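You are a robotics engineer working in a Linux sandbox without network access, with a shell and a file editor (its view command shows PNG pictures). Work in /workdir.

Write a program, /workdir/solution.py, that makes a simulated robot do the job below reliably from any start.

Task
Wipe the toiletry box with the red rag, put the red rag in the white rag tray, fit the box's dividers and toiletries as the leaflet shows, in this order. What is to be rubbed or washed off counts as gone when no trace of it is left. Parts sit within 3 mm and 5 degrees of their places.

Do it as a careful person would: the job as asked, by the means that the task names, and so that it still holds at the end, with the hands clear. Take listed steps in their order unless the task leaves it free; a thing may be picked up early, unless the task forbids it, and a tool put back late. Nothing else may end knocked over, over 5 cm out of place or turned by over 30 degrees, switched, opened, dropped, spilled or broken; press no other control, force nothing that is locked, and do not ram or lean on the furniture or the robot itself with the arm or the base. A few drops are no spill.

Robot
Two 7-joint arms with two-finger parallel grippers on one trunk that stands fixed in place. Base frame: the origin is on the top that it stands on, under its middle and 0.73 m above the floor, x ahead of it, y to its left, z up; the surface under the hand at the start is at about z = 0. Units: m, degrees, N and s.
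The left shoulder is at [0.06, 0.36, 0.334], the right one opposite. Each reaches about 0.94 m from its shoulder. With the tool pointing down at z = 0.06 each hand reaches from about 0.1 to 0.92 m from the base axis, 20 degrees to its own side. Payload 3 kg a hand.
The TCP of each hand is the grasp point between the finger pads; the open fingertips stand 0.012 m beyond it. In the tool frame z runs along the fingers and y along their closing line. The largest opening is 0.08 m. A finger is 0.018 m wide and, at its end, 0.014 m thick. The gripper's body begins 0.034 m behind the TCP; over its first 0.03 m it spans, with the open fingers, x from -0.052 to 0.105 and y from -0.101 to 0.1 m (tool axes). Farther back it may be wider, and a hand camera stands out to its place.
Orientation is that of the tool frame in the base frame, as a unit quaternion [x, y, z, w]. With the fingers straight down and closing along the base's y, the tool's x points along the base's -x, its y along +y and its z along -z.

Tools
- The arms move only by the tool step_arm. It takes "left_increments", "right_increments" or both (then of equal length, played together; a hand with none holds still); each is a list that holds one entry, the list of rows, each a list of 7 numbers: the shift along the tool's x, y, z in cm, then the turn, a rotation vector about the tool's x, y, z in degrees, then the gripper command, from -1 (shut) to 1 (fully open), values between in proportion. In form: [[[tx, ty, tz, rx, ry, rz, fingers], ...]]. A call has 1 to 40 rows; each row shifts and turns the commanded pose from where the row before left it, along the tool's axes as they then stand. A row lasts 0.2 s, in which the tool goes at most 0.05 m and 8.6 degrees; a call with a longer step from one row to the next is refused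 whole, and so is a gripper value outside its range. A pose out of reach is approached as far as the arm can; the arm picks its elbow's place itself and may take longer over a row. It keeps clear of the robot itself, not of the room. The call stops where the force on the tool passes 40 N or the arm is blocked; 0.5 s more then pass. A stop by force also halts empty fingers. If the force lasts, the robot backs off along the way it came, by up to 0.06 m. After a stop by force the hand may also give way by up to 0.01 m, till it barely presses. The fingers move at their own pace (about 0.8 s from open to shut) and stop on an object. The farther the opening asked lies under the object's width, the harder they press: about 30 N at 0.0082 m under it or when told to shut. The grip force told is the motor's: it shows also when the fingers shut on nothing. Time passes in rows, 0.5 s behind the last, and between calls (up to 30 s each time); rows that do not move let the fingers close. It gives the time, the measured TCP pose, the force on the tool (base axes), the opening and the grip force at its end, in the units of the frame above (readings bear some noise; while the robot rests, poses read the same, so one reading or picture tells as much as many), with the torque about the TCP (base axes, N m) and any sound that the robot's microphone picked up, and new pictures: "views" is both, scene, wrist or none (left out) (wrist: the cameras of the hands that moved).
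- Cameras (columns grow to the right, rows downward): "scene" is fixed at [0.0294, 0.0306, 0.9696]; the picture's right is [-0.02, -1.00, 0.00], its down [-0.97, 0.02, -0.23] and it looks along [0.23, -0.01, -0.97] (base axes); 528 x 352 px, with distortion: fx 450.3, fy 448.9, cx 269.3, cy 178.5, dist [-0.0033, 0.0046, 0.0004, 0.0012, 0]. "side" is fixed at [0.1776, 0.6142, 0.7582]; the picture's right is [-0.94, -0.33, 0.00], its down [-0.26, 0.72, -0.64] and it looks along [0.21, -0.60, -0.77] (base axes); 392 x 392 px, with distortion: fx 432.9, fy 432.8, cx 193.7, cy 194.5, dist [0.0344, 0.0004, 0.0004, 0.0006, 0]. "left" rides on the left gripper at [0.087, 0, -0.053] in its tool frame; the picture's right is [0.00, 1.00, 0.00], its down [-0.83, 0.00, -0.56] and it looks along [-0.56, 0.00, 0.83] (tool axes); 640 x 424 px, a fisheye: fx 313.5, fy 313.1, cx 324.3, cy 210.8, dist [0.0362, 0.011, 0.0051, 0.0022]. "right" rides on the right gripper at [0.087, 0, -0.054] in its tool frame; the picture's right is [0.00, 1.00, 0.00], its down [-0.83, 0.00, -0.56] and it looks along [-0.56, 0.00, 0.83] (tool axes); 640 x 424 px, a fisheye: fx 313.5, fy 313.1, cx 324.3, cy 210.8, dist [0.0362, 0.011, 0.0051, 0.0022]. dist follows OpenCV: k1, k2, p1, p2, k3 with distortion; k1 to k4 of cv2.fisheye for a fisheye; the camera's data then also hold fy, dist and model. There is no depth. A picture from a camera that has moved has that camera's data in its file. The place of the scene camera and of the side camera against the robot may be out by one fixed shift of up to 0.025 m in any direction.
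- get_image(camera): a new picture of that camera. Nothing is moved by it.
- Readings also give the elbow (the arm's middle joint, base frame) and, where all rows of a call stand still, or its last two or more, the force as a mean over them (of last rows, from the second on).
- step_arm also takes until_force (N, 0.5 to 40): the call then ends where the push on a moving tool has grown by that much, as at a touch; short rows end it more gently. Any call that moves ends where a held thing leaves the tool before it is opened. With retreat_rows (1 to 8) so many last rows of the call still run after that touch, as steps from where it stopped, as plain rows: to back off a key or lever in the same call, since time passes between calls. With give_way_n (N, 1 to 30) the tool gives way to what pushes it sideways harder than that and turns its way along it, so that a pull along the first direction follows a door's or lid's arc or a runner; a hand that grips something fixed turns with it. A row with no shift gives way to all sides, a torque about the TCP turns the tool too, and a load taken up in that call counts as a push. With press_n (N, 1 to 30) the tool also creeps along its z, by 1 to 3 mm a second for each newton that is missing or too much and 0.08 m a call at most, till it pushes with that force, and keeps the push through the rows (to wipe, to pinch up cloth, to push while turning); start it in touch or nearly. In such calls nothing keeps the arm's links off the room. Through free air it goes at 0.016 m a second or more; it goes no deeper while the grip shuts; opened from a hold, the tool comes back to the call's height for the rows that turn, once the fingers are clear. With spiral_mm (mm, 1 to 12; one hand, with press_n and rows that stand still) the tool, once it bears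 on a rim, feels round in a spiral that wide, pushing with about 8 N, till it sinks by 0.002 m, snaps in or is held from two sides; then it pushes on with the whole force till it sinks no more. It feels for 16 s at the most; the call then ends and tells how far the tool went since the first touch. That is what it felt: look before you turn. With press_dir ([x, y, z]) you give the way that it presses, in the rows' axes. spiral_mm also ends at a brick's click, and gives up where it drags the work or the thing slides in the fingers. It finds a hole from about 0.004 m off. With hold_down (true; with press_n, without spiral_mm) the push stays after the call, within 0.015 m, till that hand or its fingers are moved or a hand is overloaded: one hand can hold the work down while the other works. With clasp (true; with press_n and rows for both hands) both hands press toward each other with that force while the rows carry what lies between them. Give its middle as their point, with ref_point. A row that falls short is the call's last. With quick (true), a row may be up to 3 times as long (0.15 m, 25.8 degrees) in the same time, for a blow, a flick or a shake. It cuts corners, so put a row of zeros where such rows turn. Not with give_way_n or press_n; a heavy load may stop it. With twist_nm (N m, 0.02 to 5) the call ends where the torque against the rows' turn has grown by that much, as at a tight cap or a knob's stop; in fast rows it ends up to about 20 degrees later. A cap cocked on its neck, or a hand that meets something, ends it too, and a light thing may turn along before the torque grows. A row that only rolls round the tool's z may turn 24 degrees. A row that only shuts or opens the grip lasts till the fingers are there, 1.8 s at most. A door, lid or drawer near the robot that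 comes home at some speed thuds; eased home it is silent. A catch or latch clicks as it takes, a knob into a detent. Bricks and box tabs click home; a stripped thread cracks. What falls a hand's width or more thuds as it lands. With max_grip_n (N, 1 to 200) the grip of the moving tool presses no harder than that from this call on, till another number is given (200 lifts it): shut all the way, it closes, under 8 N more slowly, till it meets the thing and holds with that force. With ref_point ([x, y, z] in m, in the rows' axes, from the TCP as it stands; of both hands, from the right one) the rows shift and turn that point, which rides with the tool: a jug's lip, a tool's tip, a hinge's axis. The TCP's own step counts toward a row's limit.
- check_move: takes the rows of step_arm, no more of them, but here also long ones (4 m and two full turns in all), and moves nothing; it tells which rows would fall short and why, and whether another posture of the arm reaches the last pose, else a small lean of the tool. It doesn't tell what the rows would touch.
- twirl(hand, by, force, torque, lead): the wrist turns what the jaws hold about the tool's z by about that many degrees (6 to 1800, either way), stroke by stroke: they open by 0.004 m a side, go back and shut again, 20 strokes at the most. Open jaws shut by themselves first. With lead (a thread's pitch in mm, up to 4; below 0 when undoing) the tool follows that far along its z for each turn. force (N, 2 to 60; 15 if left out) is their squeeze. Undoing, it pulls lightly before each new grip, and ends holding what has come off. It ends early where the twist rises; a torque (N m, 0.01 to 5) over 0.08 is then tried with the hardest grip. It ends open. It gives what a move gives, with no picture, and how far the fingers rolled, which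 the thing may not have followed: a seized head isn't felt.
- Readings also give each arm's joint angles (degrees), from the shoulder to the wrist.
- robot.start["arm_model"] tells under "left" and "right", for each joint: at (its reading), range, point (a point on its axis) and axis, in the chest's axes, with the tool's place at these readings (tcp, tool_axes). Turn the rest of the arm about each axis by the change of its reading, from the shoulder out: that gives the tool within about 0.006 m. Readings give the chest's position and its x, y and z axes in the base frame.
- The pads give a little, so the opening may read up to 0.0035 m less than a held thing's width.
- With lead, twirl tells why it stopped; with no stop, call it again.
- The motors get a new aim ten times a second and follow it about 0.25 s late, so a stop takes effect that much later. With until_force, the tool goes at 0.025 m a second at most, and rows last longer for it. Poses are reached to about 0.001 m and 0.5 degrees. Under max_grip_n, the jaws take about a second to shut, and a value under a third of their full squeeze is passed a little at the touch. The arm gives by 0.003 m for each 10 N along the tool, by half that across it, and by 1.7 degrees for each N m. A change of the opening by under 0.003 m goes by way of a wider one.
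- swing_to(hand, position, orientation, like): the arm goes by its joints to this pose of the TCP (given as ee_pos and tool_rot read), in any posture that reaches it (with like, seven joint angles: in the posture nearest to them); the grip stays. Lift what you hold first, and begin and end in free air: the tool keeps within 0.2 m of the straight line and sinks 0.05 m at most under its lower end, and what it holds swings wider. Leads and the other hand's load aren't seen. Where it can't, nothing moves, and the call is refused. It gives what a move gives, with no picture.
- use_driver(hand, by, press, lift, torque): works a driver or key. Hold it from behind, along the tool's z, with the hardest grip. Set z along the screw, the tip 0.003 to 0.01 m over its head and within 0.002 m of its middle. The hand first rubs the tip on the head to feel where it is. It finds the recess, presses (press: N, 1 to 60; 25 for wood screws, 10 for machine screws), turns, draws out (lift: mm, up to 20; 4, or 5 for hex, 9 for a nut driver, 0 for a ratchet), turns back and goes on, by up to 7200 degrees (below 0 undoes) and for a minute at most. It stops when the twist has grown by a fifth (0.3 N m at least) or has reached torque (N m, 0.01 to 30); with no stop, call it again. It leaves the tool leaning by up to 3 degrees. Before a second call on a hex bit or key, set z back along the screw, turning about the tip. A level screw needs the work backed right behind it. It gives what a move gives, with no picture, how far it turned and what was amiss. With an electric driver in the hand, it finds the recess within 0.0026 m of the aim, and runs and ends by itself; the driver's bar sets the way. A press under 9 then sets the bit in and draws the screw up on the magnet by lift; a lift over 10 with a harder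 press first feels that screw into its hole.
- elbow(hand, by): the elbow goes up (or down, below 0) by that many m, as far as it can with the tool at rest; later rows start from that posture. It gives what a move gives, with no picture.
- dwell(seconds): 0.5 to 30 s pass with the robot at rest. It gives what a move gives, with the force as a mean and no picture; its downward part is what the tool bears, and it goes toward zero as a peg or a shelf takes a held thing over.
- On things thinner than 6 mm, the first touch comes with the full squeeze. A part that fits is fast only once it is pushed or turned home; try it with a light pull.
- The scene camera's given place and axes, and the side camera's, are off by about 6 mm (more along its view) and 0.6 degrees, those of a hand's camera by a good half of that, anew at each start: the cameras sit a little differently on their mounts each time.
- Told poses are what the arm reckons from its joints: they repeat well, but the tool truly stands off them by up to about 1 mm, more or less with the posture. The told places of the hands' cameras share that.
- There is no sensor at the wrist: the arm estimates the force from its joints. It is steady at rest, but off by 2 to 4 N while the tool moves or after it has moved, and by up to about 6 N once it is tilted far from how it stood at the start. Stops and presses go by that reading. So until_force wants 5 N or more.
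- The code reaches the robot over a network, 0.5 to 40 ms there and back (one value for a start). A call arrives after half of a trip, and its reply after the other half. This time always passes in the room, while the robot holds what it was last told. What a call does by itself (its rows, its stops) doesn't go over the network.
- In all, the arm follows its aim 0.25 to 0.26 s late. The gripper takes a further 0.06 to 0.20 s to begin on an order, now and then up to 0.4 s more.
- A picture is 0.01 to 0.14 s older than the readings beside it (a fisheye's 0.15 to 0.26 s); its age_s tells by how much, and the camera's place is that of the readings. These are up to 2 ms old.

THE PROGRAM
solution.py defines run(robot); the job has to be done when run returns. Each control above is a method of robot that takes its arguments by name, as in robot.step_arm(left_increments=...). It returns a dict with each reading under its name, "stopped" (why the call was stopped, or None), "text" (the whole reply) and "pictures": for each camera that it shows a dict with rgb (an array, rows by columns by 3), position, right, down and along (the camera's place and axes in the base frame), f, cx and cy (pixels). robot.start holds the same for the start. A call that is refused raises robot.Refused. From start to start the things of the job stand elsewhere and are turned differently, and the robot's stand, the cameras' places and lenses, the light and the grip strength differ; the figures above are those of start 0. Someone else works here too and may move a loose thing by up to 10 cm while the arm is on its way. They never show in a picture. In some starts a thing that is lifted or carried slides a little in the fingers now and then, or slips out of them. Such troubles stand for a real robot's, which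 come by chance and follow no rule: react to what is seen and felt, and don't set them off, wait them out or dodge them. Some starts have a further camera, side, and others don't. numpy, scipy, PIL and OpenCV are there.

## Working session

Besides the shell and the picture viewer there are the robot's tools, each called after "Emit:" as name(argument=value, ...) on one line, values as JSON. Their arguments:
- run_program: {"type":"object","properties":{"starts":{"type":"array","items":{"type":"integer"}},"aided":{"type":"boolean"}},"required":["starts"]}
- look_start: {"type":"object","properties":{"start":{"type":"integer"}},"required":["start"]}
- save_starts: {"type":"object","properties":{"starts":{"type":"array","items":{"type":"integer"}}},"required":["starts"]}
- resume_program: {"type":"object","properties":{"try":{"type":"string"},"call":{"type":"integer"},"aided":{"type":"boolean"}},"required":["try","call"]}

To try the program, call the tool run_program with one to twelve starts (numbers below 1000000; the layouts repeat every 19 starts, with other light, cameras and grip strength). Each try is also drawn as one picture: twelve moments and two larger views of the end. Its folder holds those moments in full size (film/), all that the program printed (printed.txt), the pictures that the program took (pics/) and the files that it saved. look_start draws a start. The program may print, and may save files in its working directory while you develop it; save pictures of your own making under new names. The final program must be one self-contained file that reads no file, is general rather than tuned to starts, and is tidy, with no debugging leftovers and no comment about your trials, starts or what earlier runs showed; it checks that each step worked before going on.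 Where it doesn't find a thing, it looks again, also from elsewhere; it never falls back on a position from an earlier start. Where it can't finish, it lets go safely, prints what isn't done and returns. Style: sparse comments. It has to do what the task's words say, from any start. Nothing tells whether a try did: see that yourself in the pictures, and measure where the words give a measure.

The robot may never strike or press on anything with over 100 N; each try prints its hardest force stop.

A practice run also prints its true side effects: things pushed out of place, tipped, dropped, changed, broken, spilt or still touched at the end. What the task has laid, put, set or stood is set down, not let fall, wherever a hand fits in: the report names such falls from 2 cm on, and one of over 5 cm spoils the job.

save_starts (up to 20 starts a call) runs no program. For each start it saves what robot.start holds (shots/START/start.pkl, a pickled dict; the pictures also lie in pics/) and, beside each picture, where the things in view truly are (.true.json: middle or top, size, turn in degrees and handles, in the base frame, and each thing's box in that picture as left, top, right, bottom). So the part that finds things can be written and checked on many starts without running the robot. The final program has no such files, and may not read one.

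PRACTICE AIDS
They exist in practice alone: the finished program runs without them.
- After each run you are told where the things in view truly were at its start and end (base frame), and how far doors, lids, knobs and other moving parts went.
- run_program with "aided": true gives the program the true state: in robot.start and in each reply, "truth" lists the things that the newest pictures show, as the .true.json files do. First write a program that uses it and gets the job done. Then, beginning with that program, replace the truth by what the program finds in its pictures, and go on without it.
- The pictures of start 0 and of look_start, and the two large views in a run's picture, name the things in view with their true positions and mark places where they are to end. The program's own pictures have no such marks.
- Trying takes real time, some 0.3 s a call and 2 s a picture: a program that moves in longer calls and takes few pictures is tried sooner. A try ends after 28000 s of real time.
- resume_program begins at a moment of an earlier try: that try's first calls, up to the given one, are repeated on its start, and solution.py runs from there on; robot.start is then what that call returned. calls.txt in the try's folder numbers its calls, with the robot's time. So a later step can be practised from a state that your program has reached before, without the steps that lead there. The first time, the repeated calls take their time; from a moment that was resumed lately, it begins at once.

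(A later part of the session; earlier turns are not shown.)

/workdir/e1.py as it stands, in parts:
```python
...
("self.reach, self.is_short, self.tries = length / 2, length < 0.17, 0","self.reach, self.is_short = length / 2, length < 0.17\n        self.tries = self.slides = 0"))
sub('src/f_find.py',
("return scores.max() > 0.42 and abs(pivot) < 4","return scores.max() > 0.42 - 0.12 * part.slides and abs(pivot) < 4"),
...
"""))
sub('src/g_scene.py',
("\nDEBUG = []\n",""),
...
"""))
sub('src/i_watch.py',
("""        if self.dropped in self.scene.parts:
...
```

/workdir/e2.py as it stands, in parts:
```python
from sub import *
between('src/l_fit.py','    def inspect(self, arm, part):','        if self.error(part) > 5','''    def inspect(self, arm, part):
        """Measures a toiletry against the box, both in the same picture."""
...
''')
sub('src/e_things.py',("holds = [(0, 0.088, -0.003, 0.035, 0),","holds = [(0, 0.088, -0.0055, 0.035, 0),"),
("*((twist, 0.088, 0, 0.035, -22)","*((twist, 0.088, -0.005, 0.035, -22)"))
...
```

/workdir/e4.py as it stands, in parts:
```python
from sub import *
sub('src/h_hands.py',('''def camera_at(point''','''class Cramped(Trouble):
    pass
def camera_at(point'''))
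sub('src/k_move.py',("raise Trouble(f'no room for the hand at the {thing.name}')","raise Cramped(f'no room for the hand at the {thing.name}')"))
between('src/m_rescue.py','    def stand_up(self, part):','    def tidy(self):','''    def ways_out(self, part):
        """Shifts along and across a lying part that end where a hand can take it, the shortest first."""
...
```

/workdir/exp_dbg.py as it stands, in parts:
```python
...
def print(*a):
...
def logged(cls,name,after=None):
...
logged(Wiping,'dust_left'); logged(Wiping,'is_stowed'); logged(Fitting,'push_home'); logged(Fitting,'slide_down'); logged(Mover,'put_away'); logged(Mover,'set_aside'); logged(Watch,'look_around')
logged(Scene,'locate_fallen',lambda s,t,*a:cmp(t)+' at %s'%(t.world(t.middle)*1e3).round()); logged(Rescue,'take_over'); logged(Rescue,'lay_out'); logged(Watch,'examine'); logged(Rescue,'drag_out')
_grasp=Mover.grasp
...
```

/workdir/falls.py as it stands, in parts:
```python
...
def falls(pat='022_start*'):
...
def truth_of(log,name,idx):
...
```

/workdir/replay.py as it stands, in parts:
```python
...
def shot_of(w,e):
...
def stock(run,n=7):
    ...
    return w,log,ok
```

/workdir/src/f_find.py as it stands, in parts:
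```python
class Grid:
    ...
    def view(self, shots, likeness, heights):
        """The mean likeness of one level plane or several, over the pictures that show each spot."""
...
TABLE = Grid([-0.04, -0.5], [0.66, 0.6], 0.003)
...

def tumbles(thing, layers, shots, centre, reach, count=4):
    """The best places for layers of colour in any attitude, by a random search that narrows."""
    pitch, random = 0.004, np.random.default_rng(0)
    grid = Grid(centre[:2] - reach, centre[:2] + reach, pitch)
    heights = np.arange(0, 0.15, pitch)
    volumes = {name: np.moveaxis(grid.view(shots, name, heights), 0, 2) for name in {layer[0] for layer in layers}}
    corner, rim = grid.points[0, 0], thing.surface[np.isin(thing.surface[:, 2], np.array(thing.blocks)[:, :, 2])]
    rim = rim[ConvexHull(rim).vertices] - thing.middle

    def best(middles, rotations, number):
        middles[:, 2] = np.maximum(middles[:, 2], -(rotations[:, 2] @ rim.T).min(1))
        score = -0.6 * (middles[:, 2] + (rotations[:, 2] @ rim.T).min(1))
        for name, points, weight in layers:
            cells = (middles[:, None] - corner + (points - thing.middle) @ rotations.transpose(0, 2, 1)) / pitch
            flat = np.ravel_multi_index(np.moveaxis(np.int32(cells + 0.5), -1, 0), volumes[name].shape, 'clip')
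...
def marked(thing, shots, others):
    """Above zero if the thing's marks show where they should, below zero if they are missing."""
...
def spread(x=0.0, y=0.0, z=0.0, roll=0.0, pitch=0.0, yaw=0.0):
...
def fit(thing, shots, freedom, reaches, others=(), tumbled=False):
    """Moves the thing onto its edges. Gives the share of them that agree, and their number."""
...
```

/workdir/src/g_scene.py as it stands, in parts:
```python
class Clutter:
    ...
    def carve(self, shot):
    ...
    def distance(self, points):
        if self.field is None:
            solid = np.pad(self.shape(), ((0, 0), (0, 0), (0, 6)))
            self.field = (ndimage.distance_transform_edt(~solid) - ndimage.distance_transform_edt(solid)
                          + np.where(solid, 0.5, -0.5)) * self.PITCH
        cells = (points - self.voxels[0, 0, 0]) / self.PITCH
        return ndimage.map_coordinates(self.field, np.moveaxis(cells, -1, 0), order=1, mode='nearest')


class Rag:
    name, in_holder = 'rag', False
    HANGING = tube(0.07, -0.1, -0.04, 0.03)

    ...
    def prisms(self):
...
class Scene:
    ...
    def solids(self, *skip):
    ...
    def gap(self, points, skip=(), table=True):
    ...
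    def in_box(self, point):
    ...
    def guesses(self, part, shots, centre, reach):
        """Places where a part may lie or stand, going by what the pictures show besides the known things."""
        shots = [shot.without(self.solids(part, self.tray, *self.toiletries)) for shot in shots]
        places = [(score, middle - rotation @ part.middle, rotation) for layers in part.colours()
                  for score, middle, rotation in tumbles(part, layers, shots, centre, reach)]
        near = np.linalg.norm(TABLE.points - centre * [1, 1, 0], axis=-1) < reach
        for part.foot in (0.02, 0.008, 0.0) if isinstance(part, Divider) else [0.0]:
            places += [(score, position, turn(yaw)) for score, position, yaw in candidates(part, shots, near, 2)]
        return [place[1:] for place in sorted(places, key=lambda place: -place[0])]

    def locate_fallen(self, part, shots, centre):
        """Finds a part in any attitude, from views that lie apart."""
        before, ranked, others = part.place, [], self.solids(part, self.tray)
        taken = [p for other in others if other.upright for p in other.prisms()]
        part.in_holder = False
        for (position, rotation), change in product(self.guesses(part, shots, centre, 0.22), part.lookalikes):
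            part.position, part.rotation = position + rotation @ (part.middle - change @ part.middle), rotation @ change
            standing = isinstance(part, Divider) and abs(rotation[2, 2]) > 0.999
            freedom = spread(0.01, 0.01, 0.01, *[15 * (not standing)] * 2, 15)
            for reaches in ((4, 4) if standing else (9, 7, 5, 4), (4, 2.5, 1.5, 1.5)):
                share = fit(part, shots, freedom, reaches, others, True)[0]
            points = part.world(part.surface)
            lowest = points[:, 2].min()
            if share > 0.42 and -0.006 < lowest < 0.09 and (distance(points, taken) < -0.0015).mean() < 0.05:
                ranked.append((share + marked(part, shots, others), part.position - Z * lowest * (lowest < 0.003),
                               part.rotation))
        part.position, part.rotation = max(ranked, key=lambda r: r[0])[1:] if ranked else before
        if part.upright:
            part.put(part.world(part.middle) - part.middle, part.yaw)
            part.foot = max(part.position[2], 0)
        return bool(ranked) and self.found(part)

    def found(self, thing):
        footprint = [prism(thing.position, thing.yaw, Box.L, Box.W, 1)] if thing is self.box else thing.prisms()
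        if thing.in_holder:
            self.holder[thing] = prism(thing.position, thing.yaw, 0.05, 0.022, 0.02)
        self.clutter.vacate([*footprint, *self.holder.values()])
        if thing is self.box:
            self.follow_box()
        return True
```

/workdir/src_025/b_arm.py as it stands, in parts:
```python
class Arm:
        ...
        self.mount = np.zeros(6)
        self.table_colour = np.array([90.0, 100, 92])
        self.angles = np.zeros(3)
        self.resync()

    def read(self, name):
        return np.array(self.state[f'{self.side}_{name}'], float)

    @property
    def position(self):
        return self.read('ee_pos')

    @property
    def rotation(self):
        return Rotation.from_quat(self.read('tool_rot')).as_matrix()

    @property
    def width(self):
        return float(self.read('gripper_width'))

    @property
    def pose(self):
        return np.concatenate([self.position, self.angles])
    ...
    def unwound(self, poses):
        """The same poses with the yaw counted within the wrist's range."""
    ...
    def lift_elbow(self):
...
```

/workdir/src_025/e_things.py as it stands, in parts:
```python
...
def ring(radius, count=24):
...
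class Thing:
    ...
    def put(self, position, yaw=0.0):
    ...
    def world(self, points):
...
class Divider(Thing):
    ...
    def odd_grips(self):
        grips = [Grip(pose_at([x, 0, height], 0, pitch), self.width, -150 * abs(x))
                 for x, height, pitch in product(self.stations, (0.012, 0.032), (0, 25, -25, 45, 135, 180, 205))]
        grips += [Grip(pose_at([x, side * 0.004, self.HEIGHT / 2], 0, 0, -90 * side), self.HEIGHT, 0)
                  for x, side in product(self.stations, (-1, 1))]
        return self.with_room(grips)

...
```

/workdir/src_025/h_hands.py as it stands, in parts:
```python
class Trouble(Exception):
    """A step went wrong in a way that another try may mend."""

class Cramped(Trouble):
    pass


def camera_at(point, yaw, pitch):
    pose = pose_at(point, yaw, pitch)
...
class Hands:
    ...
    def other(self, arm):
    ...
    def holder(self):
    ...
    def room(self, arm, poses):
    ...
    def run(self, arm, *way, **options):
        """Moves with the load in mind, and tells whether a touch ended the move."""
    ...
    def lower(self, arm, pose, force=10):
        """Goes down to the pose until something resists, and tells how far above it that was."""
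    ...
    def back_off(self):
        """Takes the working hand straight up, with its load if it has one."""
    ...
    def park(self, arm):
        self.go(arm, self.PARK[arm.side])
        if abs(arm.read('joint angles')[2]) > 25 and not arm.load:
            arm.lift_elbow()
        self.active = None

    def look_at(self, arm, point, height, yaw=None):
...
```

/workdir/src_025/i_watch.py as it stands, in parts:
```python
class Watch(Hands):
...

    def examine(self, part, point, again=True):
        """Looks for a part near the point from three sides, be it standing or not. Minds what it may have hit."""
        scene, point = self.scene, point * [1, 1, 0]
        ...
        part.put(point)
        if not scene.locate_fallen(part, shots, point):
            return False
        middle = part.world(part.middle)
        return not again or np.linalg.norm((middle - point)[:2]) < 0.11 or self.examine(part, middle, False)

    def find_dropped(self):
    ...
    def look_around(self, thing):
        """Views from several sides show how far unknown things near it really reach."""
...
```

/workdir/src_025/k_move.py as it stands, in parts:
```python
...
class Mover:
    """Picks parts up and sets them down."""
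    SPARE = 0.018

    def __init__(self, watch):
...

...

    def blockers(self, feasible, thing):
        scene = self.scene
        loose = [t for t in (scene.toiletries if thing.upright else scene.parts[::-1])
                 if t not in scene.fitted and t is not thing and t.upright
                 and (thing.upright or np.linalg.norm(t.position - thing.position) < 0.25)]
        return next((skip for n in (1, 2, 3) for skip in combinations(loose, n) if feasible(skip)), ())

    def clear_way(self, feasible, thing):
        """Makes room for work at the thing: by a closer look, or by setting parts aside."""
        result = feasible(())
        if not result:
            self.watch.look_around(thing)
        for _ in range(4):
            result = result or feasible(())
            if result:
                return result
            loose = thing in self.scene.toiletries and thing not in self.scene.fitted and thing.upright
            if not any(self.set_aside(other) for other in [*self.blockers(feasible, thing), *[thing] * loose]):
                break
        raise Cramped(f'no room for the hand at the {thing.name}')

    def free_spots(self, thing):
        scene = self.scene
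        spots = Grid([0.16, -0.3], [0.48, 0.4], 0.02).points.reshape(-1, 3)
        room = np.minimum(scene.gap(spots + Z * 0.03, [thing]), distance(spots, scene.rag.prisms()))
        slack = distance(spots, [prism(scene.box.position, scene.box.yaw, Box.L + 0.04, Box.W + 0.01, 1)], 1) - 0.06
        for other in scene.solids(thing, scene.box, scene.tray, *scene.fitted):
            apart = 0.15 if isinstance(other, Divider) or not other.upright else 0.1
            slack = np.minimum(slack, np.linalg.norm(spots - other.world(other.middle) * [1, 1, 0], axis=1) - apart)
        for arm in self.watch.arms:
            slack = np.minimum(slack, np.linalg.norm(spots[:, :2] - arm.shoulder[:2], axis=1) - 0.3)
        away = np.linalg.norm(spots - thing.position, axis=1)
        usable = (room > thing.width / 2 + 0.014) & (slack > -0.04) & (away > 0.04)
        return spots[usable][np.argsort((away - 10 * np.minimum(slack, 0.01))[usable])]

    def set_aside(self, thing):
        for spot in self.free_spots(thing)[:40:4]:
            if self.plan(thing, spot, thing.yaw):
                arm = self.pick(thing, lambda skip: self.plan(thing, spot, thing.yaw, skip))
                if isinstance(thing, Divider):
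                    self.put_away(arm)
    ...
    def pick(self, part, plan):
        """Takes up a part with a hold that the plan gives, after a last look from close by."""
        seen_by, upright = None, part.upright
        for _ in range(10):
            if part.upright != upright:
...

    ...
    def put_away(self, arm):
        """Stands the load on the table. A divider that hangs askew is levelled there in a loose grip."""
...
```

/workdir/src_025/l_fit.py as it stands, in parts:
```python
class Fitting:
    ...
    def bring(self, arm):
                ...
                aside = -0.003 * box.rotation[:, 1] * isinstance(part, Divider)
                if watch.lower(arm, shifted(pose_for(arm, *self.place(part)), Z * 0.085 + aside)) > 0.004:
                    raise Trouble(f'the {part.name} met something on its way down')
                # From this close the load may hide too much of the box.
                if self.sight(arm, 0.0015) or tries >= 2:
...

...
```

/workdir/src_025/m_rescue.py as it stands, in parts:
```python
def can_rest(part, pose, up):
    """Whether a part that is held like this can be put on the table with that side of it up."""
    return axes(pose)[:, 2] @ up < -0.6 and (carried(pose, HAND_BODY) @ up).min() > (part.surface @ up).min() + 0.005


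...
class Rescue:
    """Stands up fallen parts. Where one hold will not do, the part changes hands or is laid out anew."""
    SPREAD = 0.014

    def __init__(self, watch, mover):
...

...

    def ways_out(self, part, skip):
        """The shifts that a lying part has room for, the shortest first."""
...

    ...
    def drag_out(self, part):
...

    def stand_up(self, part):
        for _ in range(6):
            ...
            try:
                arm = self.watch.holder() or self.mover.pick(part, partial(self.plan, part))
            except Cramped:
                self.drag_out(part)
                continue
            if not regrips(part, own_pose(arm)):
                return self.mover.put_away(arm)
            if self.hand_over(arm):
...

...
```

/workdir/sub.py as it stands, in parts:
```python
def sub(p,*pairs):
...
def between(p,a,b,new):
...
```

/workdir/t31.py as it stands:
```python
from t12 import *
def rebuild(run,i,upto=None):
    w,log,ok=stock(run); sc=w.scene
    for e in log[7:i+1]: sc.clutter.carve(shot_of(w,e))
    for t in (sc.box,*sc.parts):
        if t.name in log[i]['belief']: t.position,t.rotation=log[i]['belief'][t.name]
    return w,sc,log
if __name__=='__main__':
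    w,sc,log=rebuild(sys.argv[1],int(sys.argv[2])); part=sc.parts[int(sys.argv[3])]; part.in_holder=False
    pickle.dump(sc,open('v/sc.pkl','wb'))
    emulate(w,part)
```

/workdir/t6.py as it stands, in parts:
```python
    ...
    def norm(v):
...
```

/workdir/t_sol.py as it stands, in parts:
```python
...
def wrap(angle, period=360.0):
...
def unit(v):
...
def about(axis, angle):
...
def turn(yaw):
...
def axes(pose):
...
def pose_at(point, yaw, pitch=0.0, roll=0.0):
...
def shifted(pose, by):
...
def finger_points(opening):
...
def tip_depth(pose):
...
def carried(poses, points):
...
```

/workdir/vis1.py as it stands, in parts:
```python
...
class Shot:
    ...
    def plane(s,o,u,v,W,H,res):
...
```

```bash
cd /workdir; python - <<'E'
from sub import *
# drag moves to Mover
between('src/m_rescue.py','    def ways_out(self, part, skip):','    def stand_up(self, part):','')
sub('src/m_rescue.py',('''    SPREAD = 0.014
''',''),('''            try:
                arm = self.watch.holder() or self.mover.pick(part, partial(self.plan, part))
            except Cramped:
                self.drag_out(part)
                continue
''','''            arm = self.watch.holder() or self.mover.pick(part, partial(self.plan, part))
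'''),('''    return axes(pose)[:, 2] @ up < -0.6 and (carried(pose, HAND_BODY) @ up).min() > (part.surface @ up).min() + 0.005
''','''    body, fingers = ((carried(pose, p) @ up).min() - (part.surface @ up).min() for p in (HAND_BODY, finger_points(0)))
    return axes(pose)[:, 2] @ up < -0.6 and body > 0.005 and fingers > -0.0005
'''))
sub('src/h_hands.py',('''class Cramped(Trouble):
    pass


''',''),('''        if abs(arm.read('joint angles')[2]) > 25 and not arm.load:
            arm.lift_elbow()
        self.active = None
''','''        if arm.twist > 25 and not arm.load:
            arm.lift_elbow()
        self.active = None

    def untwist(self):
        if self.active and self.active.twist > 50:
            with suppress(Trouble):
                self.park(self.active)
'''))
sub('src/b_arm.py',('''    @property
    def downward(self):''','''    @property
    def twist(self):
        """How far the elbow has swung from its upright plane."""
        return abs(self.read('joint angles')[2])

    @property
    def downward(self):'''))
between('src/k_move.py','    def blockers(self, feasible, thing):','    def free_spots(self, thing):','''    def blockers(self, feasible, thing):
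        scene = self.scene
        loose = [t for t in (scene.toiletries if thing.upright else scene.parts[::-1])
                 if t not in scene.fitted and t is not thing and t.upright
                 and (thing.upright or np.linalg.norm(t.position - thing.position) < 0.25)]
        counts = (1, 2, 3) if feasible(loose) else ()
        return next((skip for n in counts for skip in combinations(loose, n) if feasible(skip)), ())

    def make_room(self, feasible, thing):
        """Sets aside what is in the way, or else moves the thing itself. Tells whether anything was done."""
        scene = self.scene
        if any(map(self.set_aside, self.blockers(feasible, thing))):
            return True
        if thing is scene.box or thing.in_holder or scene.in_box(thing.world(thing.middle)):
            return False
        if thing.upright and thing in scene.toiletries:
            return self.set_aside(thing)
        plan = partial(self.plan_drag, thing, feasible)
        drag = plan(())
        return self.drag(thing, *drag) if drag else any(map(self.set_aside, self.blockers(plan, thing)))

    def clear_way(self, feasible, thing):
        """Gets a plan for work at the thing, if need be after a closer look or after making room."""
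        result, upright = feasible(()), thing.upright
        if not result:
            self.watch.look_around(thing)
        for _ in range(5):
            result = result or feasible(())
            if result:
                return result
            if not self.make_room(feasible, thing) or thing.upright != upright:
                break
        raise Trouble(f'no room for the hand at the {thing.name}')

    def ways_out(self, part, skip):
        """The shifts that a part has room for, the shortest first."""
        points = part.world(part.surface)
        least = min(self.scene.gap(points, [part], table=False).min(), 0.005) - 0.003
        for length, way in product((0.04, 0.08, 0.13, 0.19), ring(1, 12) @ turn(part.bearing).T):
            swept = points + np.arange(0, length + 0.02, 0.01)[:, None, None] * way
            if self.scene.gap(swept, [part, *skip], table=False).min() > least:
                yield length * way

    def plan_drag(self, part, feasible, skip):
        """An arm, a pose with its fingertips on the part, and a shift to where the work is feasible."""
        points, along, poses = part.world(part.surface), turn(part.bearing) @ X, []
        for spot in part.world(part.spine):
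            spot[2] = points[np.linalg.norm((points - spot)[:, :2], axis=1) < 0.018, 2].max()
            poses += [pose_at(spot, part.bearing + twist, *lean) for twist in range(0, 360, 90 if part.is_round else 30)
                      for lean in ((0, 0), (14, 0), (-14, 0), (28, 0), (-28, 0), (0, 12), (0, -12))]
        poses = np.array([shifted(pose, Z * tip_depth(pose)) for pose in poses])
        costs = 0.1 * abs(poses[:, 4:]).sum(1) + 100 * np.linalg.norm(poses[:, :3] - part.world(part.middle), axis=1)
        # A round part rolls away unless it lies between the fingertips or is drawn lengthwise.
        astride = (abs(axes(poses)[:, :, 1] @ along) < 0.5) & (poses[:, 5] == 0)
        for shift in self.ways_out(part, skip):
            choices = []
            for arm in self.watch.arms:
                starts = arm.unwound(poses)
                ratings = np.where(astride | (not part.is_round or abs(unit(shift) @ along) > 0.99), 100.0, -1000)
                for share in np.linspace(0, 1, 6):
                    if (free := ratings > 0).any():
                        ratings[free] = np.minimum(ratings[free], self.watch.rating(
                            arm, shifted(starts[free], share * shift), self.ASTRIDE, [part, *skip], least=0.005))
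                choices.append(((ratings - costs).max(), arm, starts[(ratings - costs).argmax()]))
            rating, arm, pose = max(choices, key=lambda choice: choice[0])
            if rating > -500:
                start, part.position = part.position, part.position + shift
                helps, part.position = feasible(skip), start
                if helps:
                    return arm, pose, shift

    def drag(self, part, arm, pose, shift):
        watch, arm.opening = self.watch, self.ASTRIDE * part.is_round
        if watch.reaches(arm, pose, 0.06):
            arm.refused.append(pose)
            part.put(part.world(part.middle) * [1, 1, 0] + shift)
            watch.dropped = part
            if (watch.lower(arm, shifted(pose, Z * 0.006), 8) < 0.003
                    and watch.run(arm, shifted(pose, -Z * 0.009), step=0.002, until_force=5)):
                watch.run(arm, shifted(arm.pose, shift), step=0.005, press_n=5, press_dir=arm.downward, until_force=18)
            watch.back_off()
            watch.find_dropped()
        return True

''')
sub('src/k_move.py',('    SPARE = 0.018\n','    SPARE, ASTRIDE = 0.018, 0.014\n'),
('''        seen_by, upright = None, part.upright
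''','''        self.watch.untwist()
        seen_by, upright = None, part.upright
'''))
sub('src/l_fit.py',('''> 0.004:
                    raise Trouble(f'the {part.name} met something on its way down')''','''> 0.004:
                    self.mover.put_away(arm)
                    raise Trouble(f'the {part.name} does not get down to the box')'''))
sub('src/e_things.py',('''self.width, -150 * abs(x))
                 for x, height, pitch in product(self.stations, (0.012, 0.032), (0, 25, -25, 45, 135, 180, 205))]''','''self.width, -150 * abs(x) - 0.05 * abs(wrap(pitch, 180)))
                 for x, height, pitch in product(self.stations, (0.015, 0.029), (0, 25, -25, 45, 135, 180, 205))]'''))
sub('src/f_find.py',('def tumbles(thing, layers, shots, centre, reach, count=4):','def tumbles(thing, layers, shots, centre, reach, clutter, count=4):'),
('''    volumes = {name: np.moveaxis(grid.view(shots, name, heights), 0, 2) for name in {layer[0] for layer in layers}}
''','''    free = ~clutter.covers(grid.points)
    volumes = {name: np.moveaxis(free * grid.view(shots, name, heights), 0, 2) for name in {one[0] for one in layers}}
'''))
sub('src/g_scene.py',('''mode='nearest')

''','''mode='nearest')

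    def covers(self, points):
        return self.distance(points * [1, 1, 0] + Z * 0.005) < -0.004

'''),('tumbles(part, layers, shots, centre, reach)','tumbles(part, layers, shots, centre, reach, self.clutter)'),
('''centre * [1, 1, 0], axis=-1) < reach
''','''centre * [1, 1, 0], axis=-1) < reach
        near &= ~self.clutter.covers(TABLE.points)
'''))
between('src/g_scene.py','    def locate_fallen(self, part, shots, centre):','    def found(self, thing):','''    def could_rest(self, part):
        """Whether there is room for the part where it is believed to be."""
        points = part.world(part.surface)
        taken = [p for other in self.solids(part, self.tray) if other.upright for p in other.prisms()]
        return (-0.006 < points[:, 2].min() < 0.06 and (distance(points, taken) < -0.0015).mean() < 0.05
                and np.median(distance(part.world(part.spine), taken)) > 0 and self.clutter.covers(points).mean() < 0.6)

    def settle(self, part):
        """Lets a part stand straight, or lie flat, if it nearly does and nothing props it up."""
        before, lowest = part.place, part.world(part.surface)[:, 2].min()
        if part.upright:
            part.put(part.world(part.middle) - part.middle - Z * lowest * (lowest < 0.003), part.yaw)
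            part.foot = part.position[2]
        elif isinstance(part, Divider) and lowest < 0.006 and abs(part.rotation[2, 1]) > 0.93:
            flat = turn(part.yaw) @ about(X, 90 * np.sign(part.rotation[2, 1]))
            part.position, part.rotation = part.world(part.middle) * [1, 1, 0] + Z * part.HALF - flat @ part.middle, flat
            if self.gap(part.world(part.surface), [part], table=False).min() < -0.002:
                part.position, part.rotation = before
        else:
            part.position = part.position - Z * lowest * (lowest < 0.003)

    def locate_fallen(self, part, shots, centre):
        """Finds a part in any attitude, from views that lie apart."""
        before, ranked, others = part.place, [], self.solids(part, self.tray)
        part.in_holder = False
        for (position, rotation), change in product(self.guesses(part, shots, centre, 0.22), part.lookalikes):
            part.position, part.rotation = position + rotation @ (part.middle - change @ part.middle), rotation @ change
            standing = isinstance(part, Divider) and abs(rotation[2, 2]) > 0.999
            freedom = spread(0.01, 0.01, 0.01, *[15 * (not standing)] * 2, 15)
            for reaches in ((4, 4) if standing else (9, 7, 5, 4), (4, 2.5, 1.5, 1.5)):
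                share = fit(part, shots, freedom, reaches, others, True)[0]
            if share > 0.42 and self.could_rest(part):
                ranked.append((share + marked(part, shots, others), *part.place))
        part.position, part.rotation = max(ranked, key=lambda r: r[0])[1:] if ranked else before
        if ranked:
            self.settle(part)
        return bool(ranked) and self.found(part)

''')
sub('src/i_watch.py',('def examine(self, part, point, again=True):','def examine(self, part, point, earlier=()):'),
('''        if not scene.locate_fallen(part, shots, point):
            return False
        middle = part.world(part.middle)
        return not again or np.linalg.norm((middle - point)[:2]) < 0.11 or self.examine(part, middle, False)''',
'''        if not scene.locate_fallen(part, [*shots, *earlier], point):
            return False
        middle = part.world(part.middle)
        return bool(earlier) or np.linalg.norm((middle - point)[:2]) < 0.11 or self.examine(part, middle, shots)'''))
sub('exp_dbg.py',("logged(Rescue,'drag_out')","logged(Mover,'drag'); logged(Hands,'park',lambda s,a:'%s %s'%(a.side,a.read('joint angles')))"))
s=open('exp_a.py').read()
E
cat src/*.py > solution.py; python -c "import solution"; awk 'length>120' solution.py; ls t*.py | xargs grep -l locate_fallen; cat falls.py | head -40
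```

```text
            part.position, part.rotation = part.world(part.middle) * [1, 1, 0] + Z * part.HALF - flat @ part.middle, flat
t11.py
t12.py
t_sol.py
from replay import *
import re
def falls(pat='022_start*'):
    out=[]
    for d in sorted(glob.glob('runs/'+pat),key=lambda d:int(d.split('start')[1])):
        run=d[5:]; T=open(d+'/trace.txt').read().split('\n'); log=None
        for k,l in enumerate(T):
            m=re.match('PRINT Trying again: the (.*) slipped out',l)
            if m and 'rag' not in l:
                i=[int(re.search(r'snap (\d+)',x).group(1)) for x in T[k:k+12] if ' snap ' in x][:3]
                out.append((run,m.group(1),i))
    return out
def truth_of(log,name,idx):
    bel=log[idx[0]]['belief']; T=[t for i in idx for t in log[i]['truth'] or [] if t['name'] in name and 'centre' in t]
    if 'short' in name:
        o=bel[[n for n in bel if 'short' in n and n!=name][0]]; T=[t for t in T if np.linalg.norm(np.array(t['centre'])-o[0]-o[1]@[0,0,.022])>.012]
    return T[-1] if T else None
if __name__=='__main__':
    from dbg import sheet
    ims=[]; last=None
    for run,name,idx in falls():
        if run!=last: log=load(run); last=run; w=Watch(FR(0))
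        t=truth_of(log,name,idx)
        if not t: print(run,name,'no truth'); continue
        shots=[shot_of(w,log[i]) for i in idx]; c=np.array(t['centre'])
        sh=min(shots,key=lambda s:np.linalg.norm(s.project(c)-[320,170])); p=np.int32(np.clip(sh.project(c),[150,120],[490,304]))
        im=np.uint8(np.clip(sh.rgb,0,255))[p[1]-120:p[1]+120,p[0]-150:p[0]+150,::-1].copy()
        cv2.putText(im,f'{run[9:]} {name[:7]} t{t.get("tilt")}',(3,15),0,.55,(0,255,255),2); ims.append(im); print(run,name,idx,t['centre'],t.get('tilt'),'from',log[idx[0]]['belief'][name][0])
    sheet(ims,5)
```

```bash
cd /workdir; python - <<'E'
from sub import *
sub('src/g_scene.py',('''            flat = turn(part.yaw) @ about(X, 90 * np.sign(part.rotation[2, 1]))
            part.position, part.rotation = part.world(part.middle) * [1, 1, 0] + Z * part.HALF - flat @ part.middle, flat
''','''            middle = part.world(part.middle) * [1, 1, 0] + Z * part.HALF
            part.rotation = turn(part.yaw) @ about(X, 90 * np.sign(part.rotation[2, 1]))
            part.position = middle - part.rotation @ part.middle
'''))
E
cat > t35.py <<'E'
from falls import *
F=falls('022_start*')+falls('025_start*')+falls('021_start*')+falls('023_start*')
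runs=sorted({f[0] for f in F})[int(sys.argv[1])::2]
for run in runs:
    w,log,ok=stock(run); sc=w.scene; done=7
    for r,name,idx in F:
        if r!=run or len(idx)<3: continue
        for e in log[done:idx[-1]+1]: sc.clutter.carve(shot_of(w,e))
        done=idx[-1]+1
        for t in (sc.box,*sc.parts):
            if t.name in log[idx[0]]['belief']: t.position,t.rotation=log[idx[0]]['belief'][t.name]
        p=[p for p in sc.parts if p.name==name][0]; shots=[shot_of(w,log[i]) for i in idx]; t0=time.time()
        got=sc.locate_fallen(p,shots,p.position*[1,1,0]); t=truth_of(log,name,idx)
        print(run,name,got,*( ('err',((p.world(p.middle)-t['centre'])*1e3).round(1),'tilt %s/%.0f'%(t.get('tilt'),np.degrees(np.arccos(np.clip(p.rotation[2,2],-1,1)))),np.array(t['centre'])*1e3) if t else ('no truth',)),'%.0fs'%(time.time()-t0),flush=True)
E
(timeout 570 python t35.py 0 > v/a.txt 2>&1 &); timeout 560 python t35.py 1 > v/b.txt 2>&1; sleep 15; cat v/a.txt v/b.txt
```

```text
022_start1 long divider True err [-0.3 -0.6  0.4] tilt 120/122 [192.  -5.  14.] 8s
022_start1 toner bottle True err [-1.1  0.2  0.3] tilt 0/0 [ 275. -118.   69.] 3s
022_start12 second short divider True err [-0.5  0.1 -0.6] tilt 90/89 [ 238. -159.   23.] 8s
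022_start12 balm pot True err [ 0.  -2.2  3.4] tilt 89/84 [ 208. -298.   23.] 3s
022_start14 second short divider True err [-0.4 -0.8 -1.1] tilt 0/0 [ 257. -241.   30.] 8s
022_start14 lotion bottle True err [-0.6 -1.8  1.6] tilt 90/94 [ 181. -234.   19.] 3s
022_start8 second short divider True err [ 0.5  0.1 -0.9] tilt 0/0 [ 348. -130.   42.] 8s
022_start8 balm pot False err [-10.  152.9  -7. ] tilt 88/0 [ 330. -198.   41.] 2s
023_start36 balm pot True err [ 0.8 -0.5  0.3] tilt 89/91 [ 507. -140.   23.] 2s
025_start1 long divider True err [ 0.1 -0.6  2.1] tilt 116/119 [188.   0.  12.] 7s
025_start1 toner bottle True err [-0.7 -0.4  0.2] tilt 0/0 [ 273. -113.   69.] 3s
025_start13 first short divider True err [-0.1  0.2  1. ] tilt 102/108 [ 288. -104.    8.] 8s
025_start17 first short divider True err [-43.1 -27.3   1.5] tilt 72/180 [131. -95.  27.] 9s
025_start17 balm pot True err [-0.1 -1.3  0.1] tilt 0/0 [381. -86.  34.] 3s
025_start3 second short divider True err [-0.1 -0.6 -0.1] tilt 0/0 [ 355. -177.   30.] 8s
025_start3 balm pot True err [-0.8 -0.7  1.6] tilt 89/91 [237. -91.  22.] 3s
025_start6 first short divider True err [-0.4  0.7  0. ] tilt 90/90 [135. -24.   3.] 8s
025_start6 second short divider True err [-1.1  1.4  0. ] tilt 90/90 [223. 293.   3.] 8s
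022_start10 first short divider True err [ 0.8 -1.5  0. ] tilt 180/180 [423. -37.  22.] 8s
022_start10 long divider True no truth 8s
022_start10 toner bottle True no truth 3s
022_start13 first short divider True err [-0.8 -0.5  0.4] tilt 0/0 [ 294. -175.   42.] 8s
022_start13 long divider True err [ 0.2 -0.3 -0.6] tilt 101/104 [ 302. -169.   28.] 8s
022_start13 balm pot True err [-0.1 -0.3  0.2] tilt 180/180 [328. -69.  34.] 2s
022_start15 first short divider True err [-0.5  0.4  0.2] tilt 91/92 [ 288. -117.   54.] 8s
022_start15 long divider True err [ 0.2  0.1 -0.2] tilt 0/0 [ 282. -194.   42.] 8s
022_start15 lotion bottle True err [ 0.2 -1.1  1.5] tilt 90/93 [ 546. -268.   19.] 3s
022_start9 balm pot True err [ 0.6 -0.6  0.2] tilt 89/91 [430. -94.  23.] 3s
022_start9 toner bottle True err [-0.  -1.2  0.2] tilt 0/0 [ 364. -208.   69.] 3s
023_start44 long divider True err [-0.3  0.5 -0.2] tilt 0/0 [ 283. -101.   30.] 8s
025_start10 second short divider True err [1.8 0.2 0. ] tilt 90/90 [322.  60.   3.] 8s
025_start10 second short divider True err [ 0.1 -0.   0. ] tilt 0/0 [439. 146.  22.] 7s
025_start10 lotion bottle True err [0.8 0.2 1.2] tilt 40/40 [365.  87.  53.] 3s
025_start16 long divider True err [-1.  -0.4 -0.1] tilt 85/85 [ 290. -151.   23.] 9s
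025_start16 lotion bottle True err [ 0.8 -3.1  1.2] tilt 90/93 [513. -83.  19.] 3s
025_start2 first short divider False err [-12.5  26.1   0. ] tilt 0/0 [271. -94.  22.] 8s
025_start2 balm pot True err [ 1.1 -1.1  0.5] tilt 89/89 [ 117. -230.   23.] 3s
025_start5 first short divider True err [ 0.1 -0.6 -0.4] tilt 77/81 [366. -16.   8.] 7s
025_start8 second short divider True err [ 0.  -0.5 -0.3] tilt 0/0 [ 350. -135.   42.] 7s
025_start8 balm pot True err [-0.4 -0.4  0.7] tilt 89/91 [ 210. -225.   23.] 2s
```

```bash
cd /workdir; cat > t36.py <<'E'
from t31 import *
run,i,k=sys.argv[1],int(sys.argv[2]),int(sys.argv[3])
w,sc,log=rebuild(run,i); part=sc.parts[k]; shots=[shot_of(w,e) for e in log[i:i+3]]
for s in shots: sc.clutter.carve(s)
others=sc.solids(part,sc.tray); part.in_holder=False
for (position,rotation) in sc.guesses(part,shots,part.position*[1,1,0],0.22):
    part.position,part.rotation=position,rotation; a=part.world(part.middle)*1e3; ya=part.yaw
    standing = isinstance(part, Divider) and abs(rotation[2, 2]) > 0.999
    freedom = spread(0.01, 0.01, 0.01, *[15 * (not standing)] * 2, 15)
    for reaches in ((4, 4) if standing else (9, 7, 5, 4), (4, 2.5, 1.5, 1.5)): share = fit(part, shots, freedom, reaches, others, True)[0]
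    print(a.round(),round(ya),round(rotation[2,2],2),'->',(part.world(part.middle)*1e3).round(),round(part.yaw),round(part.rotation[2,2],2),'share %.2f'%share,sc.could_rest(part))
im=np.hstack([np.uint8(np.clip(s.rgb,0,255))[:330,110:530] for s in shots]); cv2.imwrite('v/m.png',im[...,::-1])
E
python t36.py 025_start2 10 0
```

```text
[ 317. -179.   25.] -16 0.06 -> [ 306. -174.   19.] -10 -0.03 share 0.36 True
[ 451. -115.  128.] -40 -0.72 -> [ 454. -116.  131.] -38 -0.75 share 0.30 False
[446. -91. 120.] 9 -0.38 -> [448. -84. 126.] 20 -0.56 share 0.29 False
[225.  35. 101.] 5 0.4 -> [229.  32. 115.] 7 0.37 share 0.29 False
[ 457. -117.  118.] -34 -0.35 -> [ 436. -109.  135.] -31 -0.18 share 0.27 False
[314.  61.  62.] -122 0.08 -> [320.  63.  65.] -137 -0.04 share 0.18 False
[457. -89. 114.] -162 0.48 -> [462. -71. 126.] -171 0.54 share 0.23 False
[480. -73. 139.] -10 0.41 -> [509. -69. 109.] -4 0.33 share 0.23 True
[ 296. -230.   30.] 171 1.0 -> [ 297. -226.   32.] 170 1.0 share 0.62 False
[230.  97.  30.] 12 1.0 -> [232.  97.  28.] 14 1.0 share 0.34 False
[239. 103.  22.] 15 1.0 -> [240.  99.  28.] 14 1.0 share 0.34 False
[ 311. -236.   22.] 171 1.0 -> [ 312. -229.   31.] 170 1.0 share 0.66 False
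[224.  88.  42.] 9 1.0 -> [225.  89.  41.] 9 1.0 share 0.22 False
[ 293. -224.   42.] 174 1.0 -> [ 293. -225.   31.] 170 1.0 share 0.61 False
```

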